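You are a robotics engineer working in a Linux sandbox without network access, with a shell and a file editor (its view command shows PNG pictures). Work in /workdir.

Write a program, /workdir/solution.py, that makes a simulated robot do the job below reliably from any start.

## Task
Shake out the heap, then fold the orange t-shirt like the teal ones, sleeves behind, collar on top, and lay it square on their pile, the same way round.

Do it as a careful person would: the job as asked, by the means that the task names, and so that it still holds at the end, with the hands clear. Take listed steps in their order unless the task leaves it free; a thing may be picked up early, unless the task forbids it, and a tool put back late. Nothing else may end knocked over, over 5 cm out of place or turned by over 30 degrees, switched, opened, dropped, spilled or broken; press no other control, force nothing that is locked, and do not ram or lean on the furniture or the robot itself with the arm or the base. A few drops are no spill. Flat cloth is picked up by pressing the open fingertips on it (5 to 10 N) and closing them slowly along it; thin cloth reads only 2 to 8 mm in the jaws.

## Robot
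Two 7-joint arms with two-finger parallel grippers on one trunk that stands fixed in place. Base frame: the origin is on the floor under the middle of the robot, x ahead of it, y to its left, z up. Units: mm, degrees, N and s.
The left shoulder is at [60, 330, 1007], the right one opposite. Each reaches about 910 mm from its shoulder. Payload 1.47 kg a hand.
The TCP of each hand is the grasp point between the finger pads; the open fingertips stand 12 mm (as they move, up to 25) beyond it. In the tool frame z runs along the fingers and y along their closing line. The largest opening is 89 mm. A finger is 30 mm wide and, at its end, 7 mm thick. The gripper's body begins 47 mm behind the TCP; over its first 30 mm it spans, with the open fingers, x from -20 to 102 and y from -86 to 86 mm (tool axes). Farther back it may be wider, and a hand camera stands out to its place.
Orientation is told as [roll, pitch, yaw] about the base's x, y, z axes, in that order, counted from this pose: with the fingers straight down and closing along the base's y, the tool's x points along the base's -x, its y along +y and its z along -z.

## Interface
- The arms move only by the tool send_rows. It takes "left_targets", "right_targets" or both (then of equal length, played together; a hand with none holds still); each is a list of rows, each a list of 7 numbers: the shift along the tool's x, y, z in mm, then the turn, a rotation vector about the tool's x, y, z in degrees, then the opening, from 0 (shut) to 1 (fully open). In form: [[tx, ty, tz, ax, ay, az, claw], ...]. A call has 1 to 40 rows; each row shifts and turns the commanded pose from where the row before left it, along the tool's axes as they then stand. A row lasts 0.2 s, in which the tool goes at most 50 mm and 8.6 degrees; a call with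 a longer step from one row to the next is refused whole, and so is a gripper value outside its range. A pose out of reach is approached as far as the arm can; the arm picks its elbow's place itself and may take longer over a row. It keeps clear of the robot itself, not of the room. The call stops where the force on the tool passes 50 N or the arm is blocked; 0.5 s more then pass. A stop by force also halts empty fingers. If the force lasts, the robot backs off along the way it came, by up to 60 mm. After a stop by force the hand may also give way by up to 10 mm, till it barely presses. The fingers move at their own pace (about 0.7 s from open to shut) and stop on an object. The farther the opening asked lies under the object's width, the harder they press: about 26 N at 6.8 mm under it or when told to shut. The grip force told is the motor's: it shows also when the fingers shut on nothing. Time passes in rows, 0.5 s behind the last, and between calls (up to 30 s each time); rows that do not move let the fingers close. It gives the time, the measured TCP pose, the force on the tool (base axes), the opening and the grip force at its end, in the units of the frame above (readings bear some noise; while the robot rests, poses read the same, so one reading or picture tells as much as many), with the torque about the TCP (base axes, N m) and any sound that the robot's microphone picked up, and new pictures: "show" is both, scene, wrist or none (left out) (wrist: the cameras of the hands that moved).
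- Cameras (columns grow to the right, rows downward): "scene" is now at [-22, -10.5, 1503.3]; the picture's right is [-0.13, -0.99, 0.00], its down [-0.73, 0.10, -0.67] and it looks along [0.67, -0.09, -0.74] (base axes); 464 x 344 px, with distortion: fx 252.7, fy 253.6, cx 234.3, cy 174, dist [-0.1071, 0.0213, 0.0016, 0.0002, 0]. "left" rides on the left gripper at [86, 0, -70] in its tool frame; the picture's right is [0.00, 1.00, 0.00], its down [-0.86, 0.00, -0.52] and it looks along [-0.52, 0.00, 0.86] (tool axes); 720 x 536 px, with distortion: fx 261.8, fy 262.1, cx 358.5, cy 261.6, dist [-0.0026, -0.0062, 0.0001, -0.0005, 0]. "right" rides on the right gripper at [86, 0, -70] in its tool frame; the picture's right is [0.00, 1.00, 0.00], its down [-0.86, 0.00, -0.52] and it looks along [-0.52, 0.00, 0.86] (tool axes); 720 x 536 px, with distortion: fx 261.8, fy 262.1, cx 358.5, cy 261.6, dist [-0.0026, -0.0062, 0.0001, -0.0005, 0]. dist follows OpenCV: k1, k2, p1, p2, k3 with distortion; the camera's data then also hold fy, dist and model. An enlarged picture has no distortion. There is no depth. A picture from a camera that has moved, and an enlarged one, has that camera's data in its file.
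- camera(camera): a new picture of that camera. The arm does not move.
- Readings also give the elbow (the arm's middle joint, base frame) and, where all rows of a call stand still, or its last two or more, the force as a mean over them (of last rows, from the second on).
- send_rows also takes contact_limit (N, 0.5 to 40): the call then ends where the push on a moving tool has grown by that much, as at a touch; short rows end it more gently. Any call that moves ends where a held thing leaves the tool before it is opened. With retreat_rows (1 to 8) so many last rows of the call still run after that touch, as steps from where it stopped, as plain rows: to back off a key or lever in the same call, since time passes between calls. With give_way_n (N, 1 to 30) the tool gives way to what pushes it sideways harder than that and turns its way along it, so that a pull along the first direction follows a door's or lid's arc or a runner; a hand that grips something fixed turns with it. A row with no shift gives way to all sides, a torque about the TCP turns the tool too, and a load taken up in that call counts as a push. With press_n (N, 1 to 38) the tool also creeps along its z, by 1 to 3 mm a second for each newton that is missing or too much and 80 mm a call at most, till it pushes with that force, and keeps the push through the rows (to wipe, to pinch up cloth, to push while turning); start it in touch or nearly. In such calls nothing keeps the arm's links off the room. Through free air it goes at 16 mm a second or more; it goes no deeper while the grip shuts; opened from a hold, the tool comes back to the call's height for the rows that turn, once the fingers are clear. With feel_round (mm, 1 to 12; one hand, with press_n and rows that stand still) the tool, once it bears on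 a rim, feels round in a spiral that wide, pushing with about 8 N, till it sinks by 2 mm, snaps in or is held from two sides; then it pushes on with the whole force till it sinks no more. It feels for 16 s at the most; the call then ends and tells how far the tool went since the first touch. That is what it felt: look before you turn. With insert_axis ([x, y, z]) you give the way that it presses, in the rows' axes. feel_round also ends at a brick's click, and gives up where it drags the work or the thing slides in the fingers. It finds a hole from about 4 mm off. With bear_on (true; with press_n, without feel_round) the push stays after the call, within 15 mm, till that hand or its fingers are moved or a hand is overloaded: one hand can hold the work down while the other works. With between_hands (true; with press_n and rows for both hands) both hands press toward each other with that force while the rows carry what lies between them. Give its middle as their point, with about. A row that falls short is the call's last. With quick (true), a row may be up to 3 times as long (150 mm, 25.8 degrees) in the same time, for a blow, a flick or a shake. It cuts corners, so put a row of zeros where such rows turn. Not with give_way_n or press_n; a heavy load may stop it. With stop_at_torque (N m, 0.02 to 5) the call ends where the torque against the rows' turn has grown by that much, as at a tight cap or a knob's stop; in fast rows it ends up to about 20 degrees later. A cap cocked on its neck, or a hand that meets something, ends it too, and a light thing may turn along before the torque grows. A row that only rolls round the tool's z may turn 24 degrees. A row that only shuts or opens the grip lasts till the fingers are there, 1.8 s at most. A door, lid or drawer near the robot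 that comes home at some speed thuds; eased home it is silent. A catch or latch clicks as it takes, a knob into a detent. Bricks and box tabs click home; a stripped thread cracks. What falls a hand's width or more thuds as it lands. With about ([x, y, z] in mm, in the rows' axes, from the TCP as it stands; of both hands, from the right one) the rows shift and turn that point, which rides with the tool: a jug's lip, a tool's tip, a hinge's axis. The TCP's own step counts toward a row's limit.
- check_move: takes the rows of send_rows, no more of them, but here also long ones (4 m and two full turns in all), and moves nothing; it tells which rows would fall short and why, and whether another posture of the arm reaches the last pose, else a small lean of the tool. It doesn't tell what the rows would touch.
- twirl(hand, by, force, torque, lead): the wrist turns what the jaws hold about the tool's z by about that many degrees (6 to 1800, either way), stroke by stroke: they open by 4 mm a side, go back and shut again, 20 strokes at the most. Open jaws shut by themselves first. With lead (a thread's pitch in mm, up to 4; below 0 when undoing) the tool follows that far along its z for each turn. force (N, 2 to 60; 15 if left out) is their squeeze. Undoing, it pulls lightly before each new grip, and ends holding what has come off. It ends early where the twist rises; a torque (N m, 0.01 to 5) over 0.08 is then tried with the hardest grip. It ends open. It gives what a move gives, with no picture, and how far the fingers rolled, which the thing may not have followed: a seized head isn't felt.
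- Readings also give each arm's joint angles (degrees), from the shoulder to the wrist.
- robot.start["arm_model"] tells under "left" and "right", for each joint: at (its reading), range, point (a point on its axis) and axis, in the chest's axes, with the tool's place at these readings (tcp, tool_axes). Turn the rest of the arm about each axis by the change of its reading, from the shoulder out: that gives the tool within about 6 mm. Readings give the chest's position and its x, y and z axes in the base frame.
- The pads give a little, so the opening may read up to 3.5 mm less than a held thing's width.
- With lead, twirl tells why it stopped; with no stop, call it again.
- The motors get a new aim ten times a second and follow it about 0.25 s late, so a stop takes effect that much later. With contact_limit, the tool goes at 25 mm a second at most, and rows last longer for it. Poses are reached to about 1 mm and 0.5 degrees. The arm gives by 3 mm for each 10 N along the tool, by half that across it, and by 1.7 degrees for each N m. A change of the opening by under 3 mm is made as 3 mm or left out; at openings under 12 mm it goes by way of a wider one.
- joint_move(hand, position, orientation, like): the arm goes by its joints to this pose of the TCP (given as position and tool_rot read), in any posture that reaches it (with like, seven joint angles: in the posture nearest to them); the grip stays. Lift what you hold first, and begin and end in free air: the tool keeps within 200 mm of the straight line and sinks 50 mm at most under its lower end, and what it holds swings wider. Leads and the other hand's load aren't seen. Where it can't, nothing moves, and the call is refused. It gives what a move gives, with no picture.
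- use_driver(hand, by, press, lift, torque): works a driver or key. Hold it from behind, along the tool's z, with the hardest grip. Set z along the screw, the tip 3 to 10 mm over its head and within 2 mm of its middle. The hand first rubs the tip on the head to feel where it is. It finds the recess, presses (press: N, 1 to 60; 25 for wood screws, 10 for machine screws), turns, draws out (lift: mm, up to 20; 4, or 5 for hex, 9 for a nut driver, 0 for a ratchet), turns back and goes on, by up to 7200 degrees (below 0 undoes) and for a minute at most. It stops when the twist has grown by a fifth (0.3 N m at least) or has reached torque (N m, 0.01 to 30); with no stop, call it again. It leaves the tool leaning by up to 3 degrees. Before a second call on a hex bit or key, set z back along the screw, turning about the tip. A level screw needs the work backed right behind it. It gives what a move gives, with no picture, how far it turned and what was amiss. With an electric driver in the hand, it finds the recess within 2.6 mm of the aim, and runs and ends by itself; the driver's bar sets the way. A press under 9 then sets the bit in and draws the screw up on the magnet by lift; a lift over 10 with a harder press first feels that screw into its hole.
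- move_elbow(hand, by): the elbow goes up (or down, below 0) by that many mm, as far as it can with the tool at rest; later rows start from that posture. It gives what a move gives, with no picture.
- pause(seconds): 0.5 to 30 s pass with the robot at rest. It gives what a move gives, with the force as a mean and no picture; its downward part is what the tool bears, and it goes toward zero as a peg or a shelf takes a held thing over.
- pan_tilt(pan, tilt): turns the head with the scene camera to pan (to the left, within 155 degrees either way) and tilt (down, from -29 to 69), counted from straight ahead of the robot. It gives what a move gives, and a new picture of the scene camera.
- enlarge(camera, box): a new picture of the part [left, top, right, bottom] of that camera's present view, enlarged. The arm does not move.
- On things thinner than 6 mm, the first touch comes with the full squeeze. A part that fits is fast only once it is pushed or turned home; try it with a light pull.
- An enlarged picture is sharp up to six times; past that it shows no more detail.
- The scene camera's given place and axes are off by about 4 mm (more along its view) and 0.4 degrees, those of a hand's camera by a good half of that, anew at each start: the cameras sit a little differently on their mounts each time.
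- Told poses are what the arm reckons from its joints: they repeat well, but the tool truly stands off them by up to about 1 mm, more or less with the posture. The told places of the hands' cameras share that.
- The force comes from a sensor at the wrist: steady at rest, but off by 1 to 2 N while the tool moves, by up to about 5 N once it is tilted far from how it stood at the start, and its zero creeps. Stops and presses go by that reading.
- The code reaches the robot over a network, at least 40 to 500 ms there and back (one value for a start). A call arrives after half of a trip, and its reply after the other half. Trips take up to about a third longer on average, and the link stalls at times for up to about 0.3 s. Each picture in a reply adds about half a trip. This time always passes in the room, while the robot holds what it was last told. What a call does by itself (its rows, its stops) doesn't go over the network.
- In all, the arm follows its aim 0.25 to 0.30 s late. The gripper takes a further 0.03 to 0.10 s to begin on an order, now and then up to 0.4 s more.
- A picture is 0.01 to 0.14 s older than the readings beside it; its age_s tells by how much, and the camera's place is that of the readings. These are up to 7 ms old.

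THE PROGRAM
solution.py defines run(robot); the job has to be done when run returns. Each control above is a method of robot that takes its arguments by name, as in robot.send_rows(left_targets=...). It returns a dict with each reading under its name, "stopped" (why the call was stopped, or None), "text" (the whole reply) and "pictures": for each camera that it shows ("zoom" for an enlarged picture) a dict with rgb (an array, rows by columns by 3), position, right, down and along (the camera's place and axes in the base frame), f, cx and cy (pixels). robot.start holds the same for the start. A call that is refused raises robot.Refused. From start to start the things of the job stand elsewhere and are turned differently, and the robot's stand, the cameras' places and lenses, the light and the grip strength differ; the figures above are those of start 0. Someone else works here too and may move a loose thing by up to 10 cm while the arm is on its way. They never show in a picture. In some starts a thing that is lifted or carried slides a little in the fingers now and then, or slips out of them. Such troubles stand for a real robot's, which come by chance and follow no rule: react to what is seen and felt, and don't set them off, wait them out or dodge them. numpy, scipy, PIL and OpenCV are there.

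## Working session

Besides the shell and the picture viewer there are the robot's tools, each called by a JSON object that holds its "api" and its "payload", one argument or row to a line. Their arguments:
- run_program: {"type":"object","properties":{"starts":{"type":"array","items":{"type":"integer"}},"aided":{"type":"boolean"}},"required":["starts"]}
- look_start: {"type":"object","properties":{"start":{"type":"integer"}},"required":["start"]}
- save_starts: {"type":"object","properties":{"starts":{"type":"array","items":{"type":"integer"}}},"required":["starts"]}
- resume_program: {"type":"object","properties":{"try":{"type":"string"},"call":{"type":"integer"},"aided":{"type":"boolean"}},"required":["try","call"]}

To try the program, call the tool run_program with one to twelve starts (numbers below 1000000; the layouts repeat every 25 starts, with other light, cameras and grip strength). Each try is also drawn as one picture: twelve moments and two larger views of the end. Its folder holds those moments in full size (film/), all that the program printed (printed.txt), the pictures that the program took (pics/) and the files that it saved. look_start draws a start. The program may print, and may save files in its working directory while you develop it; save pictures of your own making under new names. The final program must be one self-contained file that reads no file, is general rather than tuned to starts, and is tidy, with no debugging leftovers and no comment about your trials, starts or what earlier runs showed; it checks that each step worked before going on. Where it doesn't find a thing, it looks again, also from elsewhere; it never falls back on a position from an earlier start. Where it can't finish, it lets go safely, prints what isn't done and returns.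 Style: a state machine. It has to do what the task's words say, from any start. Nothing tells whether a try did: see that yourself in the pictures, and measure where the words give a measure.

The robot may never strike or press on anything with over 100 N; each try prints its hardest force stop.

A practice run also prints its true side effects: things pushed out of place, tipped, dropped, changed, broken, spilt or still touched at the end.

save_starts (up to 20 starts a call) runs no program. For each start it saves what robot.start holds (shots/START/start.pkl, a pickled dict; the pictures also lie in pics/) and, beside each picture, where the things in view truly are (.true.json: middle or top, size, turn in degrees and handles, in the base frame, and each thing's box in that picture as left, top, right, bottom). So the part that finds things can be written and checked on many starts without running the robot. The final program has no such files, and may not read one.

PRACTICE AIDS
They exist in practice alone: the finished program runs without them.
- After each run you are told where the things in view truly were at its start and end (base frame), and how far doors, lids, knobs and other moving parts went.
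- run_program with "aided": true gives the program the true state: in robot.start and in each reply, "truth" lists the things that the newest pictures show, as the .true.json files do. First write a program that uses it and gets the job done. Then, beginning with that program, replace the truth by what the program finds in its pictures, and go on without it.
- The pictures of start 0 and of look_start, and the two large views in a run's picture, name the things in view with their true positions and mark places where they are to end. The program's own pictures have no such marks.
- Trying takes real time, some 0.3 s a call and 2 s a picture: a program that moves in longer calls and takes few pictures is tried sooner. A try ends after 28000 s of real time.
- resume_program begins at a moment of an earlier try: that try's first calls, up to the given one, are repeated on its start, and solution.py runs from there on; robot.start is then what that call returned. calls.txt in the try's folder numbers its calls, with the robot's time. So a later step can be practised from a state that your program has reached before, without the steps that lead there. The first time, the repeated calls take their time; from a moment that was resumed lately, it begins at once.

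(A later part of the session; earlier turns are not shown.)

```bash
        self.tucks = Counter()
        self.missing = 'the shirt is not shaken out, folded or on the pile'

    def run(self):
        state = self.survey
        while state:
            name = state.__name__
            self.tries[name] += 1
            if self.tries[name] > MOST_TRIES.get(name, np.inf):
                state = self.give_up
                continue
            try:
                state = state()
            except (Trouble, self.robot.Refused) as trouble:
                print('%s: %s' % (name, trouble))
                state = self.recover if self.pile else self.survey

    # -- states

    def survey(self):
        """Finds the table, the pile and a free lane to work in, from two viewpoints."""
        self.arms.unfold(self.table + 240)
        aside = 90 * (self.tries['survey'] - 1)
        overview = self.pictures_from((610, 50 + aside), 410, 18)
        rough = View(overview, self.table)
        teal = largest_patch(rough.teal, 4)
        if teal.sum() < 15000:
            raise Trouble('the teal pile is not in view')
        closeup = self.pictures_from(0.92 * points(teal).mean(0) + 0.08 * overview[0]['position'][:2] - (40, 0), 290, 18)
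        bare = eroded(rough.wood & View(closeup, self.table).wood, 15)
        self.table = surface_height(overview[0], closeup[0], bare, self.table + np.arange(-100, 100, 2))
        top = eroded(largest_patch(View(closeup, self.table + 40).teal, 4), 12)
        self.pile_top = surface_height(overview[0], closeup[0], top, self.table + np.arange(5, 150)) + 4
        self.view = View(overview, self.table + 3)
        self.map_table()
        self.pile = find_pile(View(closeup, self.pile_top - 15))
        if not self.pile:
            raise Trouble('the teal pile is not in view')
        return self.shake_out if self.view.shirt.sum() > 8000 else self.look

    def look(self):
        """Looks at the shirt from above and chooses what it needs next."""
        for aside in (0, 200, -120):
            self.view = View(self.pictures_from((610, 50 + aside), 410, 18), self.table + 3)
            if self.view.shirt.sum() > 8000:
                break
        else:
            print('The orange shirt is nowhere on the table.')
            return self.give_up
        if not self.shaken:
            return self.shake_out
        self.front = find_front(self.view, unit(0))
        if self.front and self.lies_ready():
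            return self.choose_fold()
        self.tucks.clear()
        self.hem = find_hem(self.view)
        if self.hem.fit > 0.78 and abs(self.hem.width - BODY_WIDTH) < 45:
            return self.spread
        self.turned = False
        return self.shake_out

    def shake_out(self):
        """Takes two ends of the heap, shakes it and draws it out, so that the hem comes to show."""
        allowed = ~cv2.dilate(np.uint8(self.obstacles), disc(30)).astype(bool)
        allowed[:int(self.edge) + 8 - CORNER[0]] = False
        right, left = sorted(find_ends(self.view, allowed, self.diagonal), key=lambda end: end[1])
        grips = {hand: touching(hand, end, self.surface(end), self.clear_spin(hand, end), 0.42)
                 for hand, end in (('left', left), ('right', right))}
        if np.linalg.norm(left - right) > 260:
            self.take(grips, hover=130)
        else:
            self.arms.move({'left': pose(left + (-30, 200), self.table + 200, claw=0.42)})
            self.take({'right': grips['right']}, hover=130)
            held = self.arms.poses()['right']
            way = unit(np.clip(wrapped(bearing(right - left), -270), -110, -70))
            self.arms.move({'right': shifted(held, up=25)},
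                           {'right': pose(left + max(215, np.linalg.norm(left - right)) * way, held[2] + 28)})
            self.take({'left': grips['left']}, hover=130)
        if not self.table_felt:
            felt = min(p[2] - clearance(p) for p in self.arms.holding.values()) - 3
            self.table, self.table_felt = float(np.clip(felt, self.table - 25, self.table + 10)), True
        spins = dict.fromkeys(SIDE, 0)
        half, hanging = self.lift_and_shake(spins)
        self.shaken, self.diagonal = True, half > 220
        self.missing = 'the shirt is shaken out, but not folded or on the pile'
        self.draw_out(half, spins, np.clip(hanging.depth, 260, HANG_LENGTH),
                      self.lane - np.clip(hanging.middle, -50, 50), self.edge + 30, 8)
        return self.look

    def spread(self):
        """Hangs the shirt from its hem corners and lays it flat, or turns it if its front faces the robot."""
        frame, corners = self.hem.frame, []
        for side in (1, -1):
            u = np.clip(np.median(frame.ends(self.view.shirt, side * (self.hem.width / 2 - np.arange(15.0, 35)))[0]), -25, 35)
            v = side * np.median(frame.sides(self.view.shirt, u + np.arange(15.0, 35))[side > 0])
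            corner = frame.at(u + 12, side * (np.clip(v, 120, 175) - 18))
            corners.append(corner + frame.along * max(0, self.edge + 12 - corner[0]))
        right, left = sorted(corners, key=lambda corner: corner[0] if self.turned else corner[1], reverse=self.turned)
        spin = wrapped(bearing(frame.along) + 90, -60, 180)
        grips = {hand: touching(hand, corner, self.surface(corner), spin, 0.35, self.lean_past(corner, other))
                 for hand, corner, other in (('left', left, right), ('right', right, left))}
        self.turned = False
        self.take(grips, drift=15 * frame.along)
        spins = dict.fromkeys(SIDE, 90 * np.sign(spin + wrapped(90 - bearing(left - right))))
        half, hanging = self.lift_and_shake(spins)
        if hanging.print_seen:
            self.turn(half, spins)
        else:
            self.draw_out(half, spins, HANG_LENGTH, self.lane, self.edge + HEM_INSET, HEM_SWEEP)
        return self.look

    def tuck(self):
        """Peels one side up along its fold line and lays it back on top of the hanging sleeve."""
        front, side, shirt = self.front, self.side, self.view.shirt
        out = side * across(front.along)
        far, near = ('left', 'right')[::side]
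        line = side * (self.pile.width / 2 - FOLD_SPREAD)
        hem, shoulder = (np.median(end) for end in front.ends(shirt, line + np.arange(-8.0, 9)))
        low_end = front.at(hem + 17, line)
        low_end += front.along * max(0, self.edge + 14 - low_end[0])
        spin = bearing(front.along)
        self.take({far: touching(far, front.at(shoulder - 22, line) + 3 * out, self.table, spin, TUCK_CLAW),
                   near: touching(near, low_end + 3 * out, self.table, spin, TUCK_CLAW, 20 * front.along)},
                  drift=-7 * out)
        held = self.arms.poses()

        def ridge(inward, up, pull, lean, step):
            return {hand: shifted(p, front.along * pull * (0.5 if hand == far else -0.5) - out * inward, up, -out * lean)
                    for hand, p in held.items()} | {'step': step}

        high, low = TUCK_LEAN
        self.tucks[side] += 1
        self.arms.move(ridge(10, 22, TUCK_PULL / 2, 0, 15),
                       ridge(PEEL / 2, 0.55 * PEEL, TUCK_PULL, high / 2, 30),
                       ridge(PEEL - 8, PEEL, TUCK_PULL, high, 30),
                       ridge(PEEL - 8, PEEL, TUCK_PULL, high, 30),
                       ridge(58, 58, TUCK_PULL, high, 22),
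                       ridge(22, 20, TUCK_PULL, (high + low) / 2, 16),
                       ridge(5 - TUCK_DRAG, 6 + low / 3, TUCK_PULL / 3, low, 10))
        self.arms.release(TUCK_SWEEP * out)
        return self.look

    def stack(self):
        """Lifts the strip at the line that halves it and lays the hanging packet on the pile."""
        front, shirt = self.front, self.view.shirt
        length = self.pile.length + 2
        fold = front.ends(shirt, np.arange(-70.0, 71, 2))[1].max() - length
        edges = [np.median(edge) for edge in front.sides(shirt, fold + np.arange(-15.0, 16))]
        self.take({hand: touching(hand, front.at(fold - 4, edges[side > 0] - 15 * side), self.table,
                                  bearing(front.along) + 90 * side, STACK_CLAW, -8 * side * across(front.along))
                   for hand, side in SIDE.items()}, drift=7 * front.along)
        held = self.arms.poses()
        self.missing = 'the shirt is not folded on the pile'
        self.arms.move(*({hand: shifted(p, front.along * ahead + across(front.along) * SIDE[hand] * STACK_PULL / 2, up)
                          for hand, p in held.items()} | {'step': 30}
                         for ahead, up in ((10, 35), (60, 140), (100, 240), (60, self.pile_top - self.table + 270))))
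        self.lay_on_pile(length)
        return self.inspect

    def inspect(self):
        """Measures the packet against the pile."""
        frame, length, width = self.pile
        view = View(self.pictures_from(frame.origin - (40, 0), 290, 18), self.pile_top + 8)
        low, high = frame.sides(view.shirt, np.arange(-0.4 * length, 0.33 * length, 4))
        near, far = frame.ends(view.shirt, np.arange(-0.37 * width, 0.37 * width, 4))
        errors = np.r_[low + width / 2, high - width / 2, near + length / 2, far.max() - length / 2]
        front = find_front(view, frame.along)
        if front and abs(errors).max() < TOLERANCE and front.along @ frame.along > np.cos(np.radians(12)):
            print('The shirt lies folded on the pile, within %.0f mm of its edges.' % abs(errors).max())
            return self.finish
        self.missing = 'the shirt is not square on the pile (%.0f mm off)' % abs(errors).max()
        return self.give_up

    def recover(self):
        """Puts down what is still held: where it was pinched, or drawn out along the lane."""
        arms = self.arms
        poses = arms.poses()
        free = {hand: shifted(p, up=max(0, self.table + 130 - p[2]), claw=0.4)
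                for hand, p in poses.items() if hand not in arms.holding}
        if free:
            arms.move(free, {hand: self.parked(hand) for hand in free})
        if any(poses[hand][2] > self.table + 170 for hand in arms.holding):
            for x, up in ((HANG_X, HANG_HEIGHT), (820, 380), (self.edge + 60, 15)):
                centre = np.array([x, self.lane])
                arms.move({hand: pose(centre + (0, SIDE[hand] * 110 * (len(arms.holding) - 1)), self.table + up)
                           for hand in arms.holding} | {'step': 38})
        elif arms.holding:
            arms.move({hand: shifted(p, up=8) for hand, p in arms.holding.items()} | {'step': 25})
        if arms.holding:
            arms.release(-8 * unit(0), claw=0.45)
        return self.look

    def give_up(self):
        """Lets go and reports what is left undone."""
        print('Not done: %s.' % self.missing)
        self.arms.holding = {}
        try:
            self.arms.move({hand: shifted(p, up=2, claw=0.6) for hand, p in self.arms.poses(self.arms.aim).items()})
            self.finish()
        except (Trouble, self.robot.Refused) as trouble:
            print('The hands could not be drawn back: %s' % trouble)

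    def finish(self):
        self.arms.move({hand: shifted(p, up=max(0, self.table + 160 - p[2]))
                        for hand, p in self.arms.poses(self.arms.aim).items()})

    # -- seeing

    def parked(self, hand):
        return pose((530, 210 * SIDE[hand]), self.table + 170, claw=0.4)

    def pictures_from(self, xy, height, lean):
        """A wide and an enlarged picture from the left hand, with the right one out of the way."""
        poses = self.arms.poses()
        near = min(SIDE, key=lambda hand: poses[hand][0])
        legs = [{'left': pose(xy, self.table + height, (lean, 0), claw=1), 'right': self.parked('right')}]
        if abs(poses['left'][1] - poses['right'][1]) < 120:
            legs.insert(0, {hand: pose(p[:2] + (0, 200 * SIDE[hand] * (hand == near)), max(p[2], self.table + 150),
                                       (p[3], 0), p[5], p[6]) for hand, p in poses.items()})
        elif poses['right'][1] > 100:
            legs.insert(0, {'right': pose((520, 20), self.table + 200, spin=poses['right'][5] / 2, claw=0.4)})
        wide = self.arms.move(*legs, show='wrist')['left']
        return [wide, self.robot.enlarge(camera='left', box=[130, 0, 590, 342])['pictures']['zoom']]

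    def map_table(self):
        """Finds the table's near edge, what stands on it, and the middle of the free lane."""
        view = self.view
        top = opened(view.wood | view.shirt, 8)[:, -150 - CORNER[1]:150 - CORNER[1]]
        self.edge = float(np.median(top.argmax(0)) + CORNER[0])
        self.obstacles = opened(view.grey & ~view.shirt, 5)
        self.obstacles[:int(self.edge) + 200 - CORNER[0]] = False
        taken = points(self.obstacles | opened(view.teal, 5))
        taken = taken[taken[:, 0] < self.edge + 470, 1]
        self.lane = float(np.clip((taken[taken > 0].min(initial=300) + taken[taken < 0].max(initial=-300)) / 2, 0, 35))

    def surface(self, xy):
        """Height of what lies under a place: the pile or the table."""
        frame, length, width = self.pile
        offset = xy - frame.origin
        on_pile = abs(offset @ frame.along) < length / 2 + 15 and abs(offset @ across(frame.along)) < width / 2 + 15
        return self.pile_top if on_pile else self.table

    def clear_spin(self, hand, xy):
        """The spin that keeps the hand's knuckles and camera off the things that stand around."""
        body = np.array([(x, y) for x in (-20, 20) for y in (-72, 72)] + [(x, y) for x in (60, 105) for y in (-25, 25)])
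        spins = [-SIDE[hand] * spin for spin in (0, 30, 60, 90)]
        return min(spins, key=lambda spin: values_at(self.obstacles, Frame(xy, unit(spin)).at(*body.T)).sum())

    @staticmethod
    def lean_past(place, other):
        """The nearer of two hands in line leans its wrist back, away from the other arm."""
        return (20, 0) if other[0] - place[0] > 200 else (0, 0)

    def lies_ready(self):
        """Whether the shirt lies at full length, in the lane, collar away from the robot."""
        front = self.front
        hem = np.median(front.ends(self.view.shirt, np.arange(-60.0, 61, 5))[0])
        low, high = front.sides(self.view.shirt, np.arange(hem + 40, -40, 10))
        widths = [np.median(edge * side) > 130 or self.tucks[side] for side, edge in ((-1, low), (1, high))]
        return (abs(hem + PRINT_TO_HEM) < 35 and all(widths) and abs(bearing(front.along)) < 10
                and abs(front.origin[1] - self.lane) < 50 and abs(front.origin[0] - PRINT_TO_HEM - self.edge) < 45)

    def choose_fold(self):
        edges = self.front.sides(self.view.shirt, np.arange(20 - PRINT_TO_HEM, PRINT_TO_COLLAR, 4))
        for self.side, edge in zip((-1, 1), edges):
            if (edge * self.side).max() > self.pile.width / 2 + 16 and self.tucks[self.side] < 2:
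                return self.tuck
        return self.stack

    def still_there(self, picture, xy):
        """Whether a hand's camera sees the cloth round xy as the last look did."""
        view = View([picture], self.table + 3)
        around = xy + np.mgrid[-45:46:3, -45:46:3].reshape(2, -1).T
        known = values_at(view.orange | view.wood, around) > 0.9
        changed = abs(values_at(view.orange, around) - values_at(self.view.orange, around)) > 0.5
        return known.mean() < 0.25 or changed[known].mean() < 0.25

    # -- handling

    def take(self, grips, drift=None, hover=90):
        """Hovers over the grips, makes sure the cloth has not been moved, and pinches it."""
        above = {hand: shifted(p, up=hover) for hand, p in grips.items()}
        legs = [above]
        if len(grips) == 2:
            gap = grips['left'][:2] - grips['right'][:2]
            near = 'left' if gap[0] < 0 else 'right'
            if abs(gap[0]) > abs(gap[1]):
                legs.insert(0, above | {near: shifted(above[near], (0, 190 * SIDE[near]), 40)})
            elif gap[1] < 240:
                legs.insert(0, {hand: shifted(p, (0, 60 * SIDE[hand]), 30) for hand, p in above.items()})
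        pictures = self.arms.move(*legs, show='wrist')
        if not all(self.still_there(pictures[hand], p[:2]) for hand, p in grips.items()):
            raise Trouble('the shirt has been moved')
        self.arms.pinch(grips, {hand: 7 * SIDE[hand] * -across(unit(p[5])) if drift is None else drift
                                for hand, p in grips.items()})

    def lift_and_shake(self, spins):
        """Lifts the shirt clear, draws it taut and shakes it. Returns half the hands' gap and the sight."""
        arms = self.arms
        held = arms.poses()
        start, gap = (held['left'][:2] + held['right'][:2]) / 2, held['left'][:2] - held['right'][:2]
        centre, z = np.array([HANG_X, 0]), self.table + HANG_HEIGHT
        half, angle = max(0.45 * np.linalg.norm(gap), 105), wrapped(bearing(gap), -90)
        arms.move({hand: shifted(p, up=40) for hand, p in held.items()},
                  *(abreast(start + share * (centre - start), half, z - lower, spins, angle + share * (90 - angle))
                    for share, lower in ((0.2, 230), (0.6, 90), (1, 0))))
        arms.move({hand: shifted(p, (0, SIDE[hand] * (285 - half))) for hand, p in arms.poses().items()} | {'step': 5},
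                  contact_limit=3)
        half = arms.half_gap() - 6
        top = abreast(centre, half, z + 80, spins)
        bottom = {hand: shifted(p, up=-100) for hand, p in top.items()}
        arms.move(top)
        pictures = arms.move(*(leg | {'step': 140} for leg in (bottom, bottom, top, top, bottom, bottom)),
                             quick=True, show='scene')
        return half, find_hanging(pictures['scene'], self.table, np.r_[centre, z - 20])

    def draw_out(self, half, spins, depth, y, x_end, sweep):
        """Lowers the hanging shirt while drawing it toward the robot, and lets go at x_end."""
        last = abreast(np.array([x_end, y]), half, self.table + 30, spins, lean=(HEM_LEAN, 0))
        for p in last.values():
            p[2] = self.table + 5 + clearance(p, 0.3)
        first = np.array([min(x_end + depth + 15, 895), self.table + depth + 15])
        legs = []
        for share in (0, 0, 1 / 3, 2 / 3, 1):
            x, z = first + share * (np.array([x_end + 35, last['left'][2] + 22]) - first)
            legs.append(abreast(np.array([x, y]), half, z, spins, lean=(HEM_LEAN * share, 0)) | {'step': 38 if share else 48})
        self.arms.move(*legs, last | {'step': 20})
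        self.arms.release(-sweep * unit(0))

    def turn(self, half, spins):
        """Lays the hem down a quarter turn round, so that the hands can swap corners and turn it on."""
        x = self.edge + 45 + half
        spins = dict.fromkeys(SIDE, 90)
        legs = [abreast(np.array([x, self.lane + y]), half, self.table + up, spins, angle, lean)
                for y, up, angle, lean in ((60, 390, 45, (0, 0)), (120, 220, 0, (15, 0)), (-15, 45, 0, (20, 0)),
                                           (-45, 30, 0, (20, 0)))]
        for p in legs[-1].values():
            p[2] = self.table + 5 + clearance(p, 0.3)
        self.arms.move(*legs[:2], legs[2] | {'step': 35}, legs[3] | {'step': 18})
        self.arms.release(HEM_SWEEP * unit(-90))
        self.turned = True

    def over_pile(self, half, u, v, z, lean):
        """Poses that hold the packet's fold over the pile; it is slewed or held back if reach demands."""
        frame = self.pile.frame
        for back, slew in ((back, slew) for back in range(0, 200, 2) for slew in range(0, 21, 4)):
            centre, line = frame.at(u - back, v), unit(bearing(frame.along) + 90 - slew)
            if np.linalg.norm(np.r_[centre - half * line, z] - SHOULDER['right']) < FULL_REACH:
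                break
        along = np.r_[frame.along * np.sin(np.radians(lean)), -np.cos(np.radians(lean))]
        return {hand: pointing(hand, np.r_[centre + side * half * line, z], along - np.r_[0.14 * side * line, 0],
                               np.r_[side * line, 0])
                for hand, side in SIDE.items()}

    def lay_on_pile(self, length):
        """Touches the collar down at the pile's collar end and draws the fold back to its other end."""
        arms, half = self.arms, self.arms.half_gap()
        high = self.pile_top + length - BITE
        picture = arms.move(self.over_pile(half, 0, -150, high + 55, 20) | {'step': 35}, show='wrist')['left']
        seen = find_pile(View([picture], self.pile_top - 15), self.pile.frame.along)
        if seen and abs(seen.length - self.pile.length) + abs(seen.width - self.pile.width) < 25:
            if np.linalg.norm(seen.frame.at(100, 0) - self.pile.frame.at(100, 0)) > 15:
                self.pile = self.pile._replace(frame=seen.frame)
        first, last = length / 2 - STACK_SHORT, BITE + 3 - length / 2
        legs = [self.over_pile(half, first - 50, 0, high + 40, 35) | {'step': 35},
                self.over_pile(half, first, 0, high + 22, 45) | {'step': 25}]
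        for share in (0, 0.15, 0.35, 0.6, 0.85):
            z = high + share * (self.pile_top + 26 - high)
            legs.append(self.over_pile(half, first + share * (last - first), 0, z, 45 - 10 * share) | {'step': 20})
        arms.move(*legs, self.over_pile(half, last, 0, self.pile_top + 17, 35) | {'step': 10})
        arms.release(-45 * self.pile.frame.along, claw=0.35)


def run(robot):
    Job(robot).run()
E
cat > dev/dbg.py <<'E'


# ---- dev wrapper
import builtins, pickle, time, sys
_log = open('log.txt', 'w'); _t0 = time.time(); D = dict(T=None, P=None, n=0, clock=0)
def print(*a):
    _log.write(' '.join(map(str, a)) + '\n'); _log.flush()
def _note(l):
    for t in l.get('truth', []) or []:
        if 'orange' in t['name']: D['T'] = t; D['fresh'] = True
        if 'teal' in t['name'] and t['centre'][2] > 765: D['P'] = t
def _keep(tag, pics):
    D['n'] += 1; pickle.dump(dict(pictures=pics, T=D['T'], P=D['P']), open('%02d_%s.pkl' % (D['n'], tag), 'wb'))
class Proxy:
    def __init__(s, r): s.r = r; s.start = r.start; s.Refused = r.Refused; _note(r.start); s.k = 0
    def __getattr__(s, name):
        def call(**k):
            fs = []; f = sys._getframe(1)
            while f and len(fs) < 4: fs.append(f.f_code.co_name); f = f.f_back
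            if name == 'send_rows' and D.get('fault'): k = D['fault'](fs, k)
            D['fresh'] = False; l = getattr(s.r, name)(**k); _note(l); s.k += 1; D['clock'] = l.get('clock', D['clock'])
            if name in ('enlarge', 'camera'): return l
            print('#%d %s t=%.1f w=%.0f' % (s.k, '<'.join(x for x in fs if x not in ('move', 'run', 'inner')), l['clock'], time.time() - _t0), ' | '.join(
                '%s %s op%.1f F%s e%.0f' % (h[0], np.int_(np.round(l[h + '_position'] + 25 * (Rotation.from_euler('xyz', l[h + '_tool_rot'], degrees=True).as_matrix() @ [0, 0, -1.]))).tolist(), l[h + '_opening'], l[h + '_ft_force'], l[h + '_elbow'][1]) for h in SIDE))
            extra = [t for t in l['text'].split('\n') if t and not any(t.startswith(x) for x in ('clock', 'left_', 'right_', 'chest', 'head', 'left joints', 'right joints', 'stops so'))]
            extra = [t for t in extra if 'as much as was asked' not in t]
            if extra: print('  !!', extra)
            if D['fresh'] and 'own_corners' in D['T']: print('     T', np.int_(D['T']['own_corners']).tolist(), D['T']['neck'], D['T']['lies_open'], D['T']['top_z'])
            return l
        return call
def _wrap(name, fmt=lambda r: r):
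    f = globals()[name]
    def inner(*a, **k):
        r = f(*a, **k); print('  ', name, fmt(r)); return r
    globals()[name] = inner
np.set_printoptions(precision=2, suppress=True, legacy='1.25' if np.__version__ >= '2' else False)
for _n in ('surface_height', 'find_pile', 'find_hem', 'find_front', 'find_ends', 'find_hanging'): _wrap(_n)
class DevJob(Job):
    last = 'survey'
    def pictures_from(s, xy, height, lean):
        p = Job.pictures_from(s, xy, height, lean); who = sys._getframe(1).f_code.co_name
        _keep({'look': s.last, 'inspect': 'final'}.get(who, who), dict(left=p[0], zoom=p[1]))
        if who == 'inspect':
            c = project(s.robot.start['pictures']['scene'], np.array([[[*s.pile.frame.origin, 790.]]])); u, v = int(c[0][0, 0]), int(c[1][0, 0])
            _keep('oblique', dict(zoom=s.robot.enlarge(camera='scene', box=[u - 60, v - 45, u + 60, v + 45])['pictures']['zoom'])); print('FINAL', D['T'], D['P'])
        return p
    def map_table(s): Job.map_table(s); print('   edge', s.edge, 'lane', s.lane, 'table', s.table, 'pile_top', s.pile_top)
    def still_there(s, picture, xy):
        view = View([picture], s.table + 3); around = xy + np.mgrid[-45:46:3, -45:46:3].reshape(2, -1).T
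        known = values_at(view.orange | view.wood, around) > 0.9; changed = abs(values_at(view.orange, around) - values_at(s.view.orange, around)) > 0.5
        print('   still', xy, round(known.mean(), 2), round(changed[known].mean(), 2) if known.any() else None)
        return Job.still_there(s, picture, xy) or D.get('trust')
    def choose_fold(s):
        lo, hi = s.front.sides(s.view.shirt, np.arange(-240., 150, 30)); print('   strip', np.int_(lo).tolist(), np.int_(hi).tolist()); return Job.choose_fold(s)
def _state(name):
    def inner(s):
        print('==', name, 'table', s.table)
        if name != 'look': s.last = name
        if D['clock'] > D['limit'] and name not in ('inspect', 'stack'): print('dev time limit'); return None
        return getattr(Job, name)(s)
    inner.__name__ = name; setattr(DevJob, name, inner)
for _n in MOST_TRIES.keys() | {'look', 'inspect'}: _state(_n)
def run(robot):
    k = FS.get(round(robot.start['pictures']['scene']['f'], 1)); D['limit'] = LIMIT
    V = VARS.get(k, {}); print(k, V); D.update({a: b for a, b in V.items() if a.islower()}); globals().update({a: b for a, b in V.items() if not a.islower()})
    D.setdefault('trust', TRUST)
    DevJob(Proxy(robot)).run()
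E
cat > /tmp/t.py <<'E'
import sys,glob,pickle,os,time,json
exec(open('/workdir/dev/core.py').read()); np.set_printoptions(precision=2,suppress=True)
sys.path.insert(0,'/workdir/dev'); from show import load
for f in sorted(glob.glob('/workdir/runs/009*/*.pkl')):
    if 'hang' in f: continue
    d=pickle.load(open(f,'rb')); p=d['pictures']; t=time.time(); v=View([p['left'],p['zoom']],790 if 'final' in f else 743); t1=time.time()-t
    fr=find_front(v,unit(0)); s=f[18:]+' wr%.2f'%v.wood_red
    if fr is not None: s+=' front %s %.1f neck v %.0f'%(fr.origin.round(),bearing(fr.along),(np.array(d['T']['neck'][:2])-fr.origin)@across(fr.along))+' hem %.0f'%np.median(fr.ends(v.shirt,np.arange(-60.,61,5))[0])+' hv %s'%np.int_((np.array(d['T']['own_corners'])[:2,:2]-fr.origin)@across(fr.along))
    if 'pass' in f or 'start5/' in f: t=time.time(); h=find_hem(v); s+=' HEM %s %.0f w%.0f fit%.2f (%.1fs)'%(h.frame.origin.round(),bearing(h.frame.along),h.width,h.fit,time.time()-t)
    print(s)
print(t1)
for r in ('008_start2','008_start4','008_start6','008_start9','009_start5','009_start8'):
  for k,z in ((1,1057),(2,1180)):
    f=sorted(glob.glob(f'/workdir/runs/{r}/pics/*scene.png'))[1+k]; print(r,k,find_hanging(load(f),740,np.array([620 if k==2 else 640,0,z])))
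E
python3 --version; python3 /tmp/t.py
```

```text
Python 3.13.15
start0/02_pass1.pkl wr0.24 HEM [739.  32.] 178 w321 fit0.92 (0.3s)
start0/03_pass2.pkl wr0.24 front [714.  20.] -2.8 neck v -4 hem -270 hv [ 141 -165] HEM [444.  21.] -1 w322 fit0.91 (0.3s)
start0/04_side.pkl wr0.24 front [720.  26.] -1.8 neck v -1 hem -275 hv [  80 -151]
start0/05_side.pkl wr0.24 front [724.  13.] 0.5 neck v -1 hem -278 hv [102 -93]
start0/07_final.pkl wr0.24 front [578. 355.] -7.4 neck v -4 hem -75 hv [  92 -102]
start1/03_pass1.pkl wr0.21 HEM [692.  53.] -168 w302 fit0.92 (0.3s)
start1/04_pass2.pkl wr0.21 front [691.  17.] -5.6 neck v 11 hem -235 hv [ 138 -162] HEM [456.  22.] -2 w307 fit0.97 (0.4s)
start1/05_side.pkl wr0.21 front [700.  18.] -4.4 neck v 3 hem -243 hv [ 123 -147]
start1/06_side.pkl wr0.21 front [711.  10.] -4.9 neck v 2 hem -269 hv [ 123 -115]
start1/08_final.pkl wr0.21 front [568. 349.] 8.2 neck v 4 hem -70 hv [ 85 -98]
start10/02_pass1.pkl wr0.23 HEM [735.  27.] 177 w319 fit0.93 (0.3s)
start10/03_pass2.pkl wr0.23 front [715.  19.] -4.1 neck v 8 hem -272 hv [ 148 -167] HEM [443.  24.] -1 w319 fit0.92 (0.4s)
start10/04_side.pkl wr0.23 front [718.  27.] -3.9 neck v 1 hem -274 hv [  55 -159]
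start10/05_side.pkl wr0.23 front [721.  16.] -1.8 neck v 1 hem -276 hv [ 74 -90]
start10/07_final.pkl wr0.24 front [584. 350.] 3.3 neck v -1 hem -71 hv [  91 -121]
start12/02_pass1.pkl wr0.28 HEM [734.  36.] 179 w318 fit0.93 (0.4s)
start12/03_pass2.pkl wr0.28 front [719.  17.] -2.8 neck v 4 hem -270 hv [ 146 -165] HEM [449.  20.] -1 w314 fit0.95 (0.3s)
start12/04_side.pkl wr0.27 front [720.  22.] -2.1 neck v 2 hem -273 hv [  90 -157]
start12/05_side.pkl wr0.27 front [719.  22.] -2.0 neck v 2 hem -274 hv [  90 -157]
start12/07_final.pkl wr0.28 front [593. 379.] -1.5 neck v -1 hem -66 hv [ 114 -114]
start2/03_pass1.pkl wr0.23 HEM [664.  41.] -176 w298 fit0.91 (0.3s)
start2/04_pass2.pkl wr0.23 front [703.  17.] -5.7 neck v -2 hem -260 hv [ 145 -152] HEM [443.  24.] -3 w315 fit0.93 (0.3s)
start2/05_side.pkl wr0.23 front [707.  25.] -5.2 neck v -1 hem -264 hv [  42 -141]
start2/06_side.pkl wr0.23 front [713.  13.] -2.9 neck v -1 hem -261 hv [  60 -111]
start2/08_final.pkl wr0.23 front [591. 336.] -2.4 neck v 68 hem -66 hv [126 -56]
start3/03_pass1.pkl wr0.23 HEM [660.  76.] -169 w301 fit0.92 (0.3s)
start3/04_pass2.pkl wr0.23 front [712.   8.] 0.2 neck v 4 hem -269 hv [ 170 -133] HEM [443.  25.] -9 w296 fit0.95 (0.4s)
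start3/05_side.pkl wr0.23 front [717.  17.] -1.6 neck v 4 hem -275 hv [ 102 -140]
start3/06_side.pkl wr0.23 front [718.   9.] -2.1 neck v -3 hem -277 hv [ 106 -142]
start3/08_final.pkl wr0.23 front [569. 370.] 4.2 neck v 1 hem -72 hv [ 103 -112]
start4/03_pass1.pkl wr0.15 HEM [674.  25.] -178 w251 fit0.78 (0.4s)
start4/04_pass2.pkl wr0.15 HEM [720.  34.] 178 w281 fit0.83 (0.3s)
start4/05_side.pkl wr0.15
start4/06_side.pkl wr0.15
start4/08_final.pkl wr0.15
start5/02_pass1.pkl wr0.27 HEM [734.  30.] 179 w322 fit0.91 (0.3s)
start5/03_pass2.pkl wr0.26 front [719.  18.] -2.6 neck v 4 hem -273 hv [ 141 -167] HEM [447.  14.] 1 w321 fit0.91 (0.3s)
start5/04_side.pkl wr0.26 front [720.  24.] -1.1 neck v 1 hem -274 hv [  75 -154] HEM [662. 130.] -91 w429 fit0.87 (0.3s)
start5/05_side.pkl wr0.26 front [727.   8.] 1.6 neck v -0 hem -282 hv [101 -87] HEM [664. 123.] -91 w430 fit0.86 (0.4s)
start5/07_final.pkl wr0.27 front [581. 349.] 2.6 neck v -1 hem -66 hv [110 -86] HEM [734. 364.] -175 w242 fit0.75 (0.3s)
start6/03_pass1.pkl wr0.25 HEM [673.  56.] -167 w308 fit0.92 (0.3s)
start6/04_pass2.pkl wr0.25 front [713.  35.] -2.5 neck v -2 hem -276 hv [ 133 -152] HEM [437.  28.] -2 w306 fit0.96 (0.4s)
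start6/05_side.pkl wr0.25 front [721.  33.] -0.8 neck v 1 hem -263 hv [  36 -126]
start6/06_side.pkl wr0.25 front [724.  31.] -3.0 neck v 0 hem -264 hv [  24 -126]
start6/08_final.pkl wr0.26 front [592. 375.] -4.6 neck v -1 hem -68 hv [  71 -113]
start7/02_pass1.pkl wr0.18 HEM [732.  29.] 178 w319 fit0.92 (0.3s)
start7/03_pass2.pkl wr0.19 front [718.  20.] -1.6 neck v 1 hem -271 hv [ 148 -163] HEM [448.  19.] 0 w315 fit0.96 (0.4s)
start7/04_side.pkl wr0.18 front [719.  22.] -0.4 neck v -2 hem -256 hv [  47 -133]
start7/05_side.pkl wr0.18 front [732.  15.] 1.0 neck v -2 hem -264 hv [ 51 -74]
start7/07_final.pkl wr0.19 front [588. 358.] -6.1 neck v -3 hem -71 hv [ 93 -92]
start8/02_pass1.pkl wr0.22 HEM [737.  28.] 177 w321 fit0.92 (0.4s)
start8/03_pass2.pkl wr0.22 front [719.  12.] -0.3 neck v 3 hem -272 hv [ 151 -142] HEM [447.  19.] -1 w316 fit0.94 (0.4s)
start8/04_side.pkl wr0.22 front [723.  16.] 0.6 neck v 1 hem -276 hv [ 127 -128]
start8/05_side.pkl wr0.21
start8/07_final.pkl wr0.22
start9/03_pass1.pkl wr0.24 HEM [700.  49.] -173 w315 fit0.92 (0.4s)
start9/04_pass2.pkl wr0.24 front [722.  14.] -2.8 neck v -6 hem -272 hv [ 142 -159] HEM [451.  13.] 0 w318 fit0.94 (0.4s)
start9/05_side.pkl wr0.24 front [725.  21.] -2.4 neck v -5 hem -274 hv [  80 -152]
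start9/06_side.pkl wr0.24 front [735.   3.] 0.5 neck v -4 hem -269 hv [107 -63]
start9/08_final.pkl wr0.24 front [579. 355.] -1.0 neck v -4 hem -64 hv [132 -99]
0.2052772045135498
008_start2 1 Hanging(depth=np.float64(260.0), middle=np.float64(-19.66611409068747), print_seen=np.False_)
008_start2 2 Hanging(depth=np.float64(410.0), middle=np.float64(11.701629787758119), print_seen=np.True_)
008_start4 1 Hanging(depth=np.float64(272.0), middle=np.float64(-22.992715537113877), print_seen=np.False_)
008_start4 2 Hanging(depth=np.float64(420.0), middle=np.float64(16.304490514688226), print_seen=np.True_)
008_start6 1 Hanging(depth=np.float64(258.0), middle=np.float64(-24.216447569550596), print_seen=np.False_)
008_start6 2 Hanging(depth=np.float64(428.0), middle=np.float64(6.302397765189726), print_seen=np.True_)
008_start9 1 Hanging(depth=np.float64(260.0), middle=np.float64(-20.383011883888564), print_seen=np.False_)
008_start9 2 Hanging(depth=np.float64(420.0), middle=np.float64(4.909151138716356), print_seen=np.True_)
009_start5 1 Hanging(depth=np.float64(286.0), middle=np.float64(32.784915356711004), print_seen=np.False_)
009_start5 2 Hanging(depth=np.float64(408.0), middle=np.float64(-8.650637965454388), print_seen=np.False_)
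009_start8 1 Hanging(depth=np.float64(310.0), middle=np.float64(39.88430825163929), print_seen=np.False_)
009_start8 2 Hanging(depth=np.float64(432.0), middle=np.float64(-4.189137027846705), print_seen=np.False_)
```

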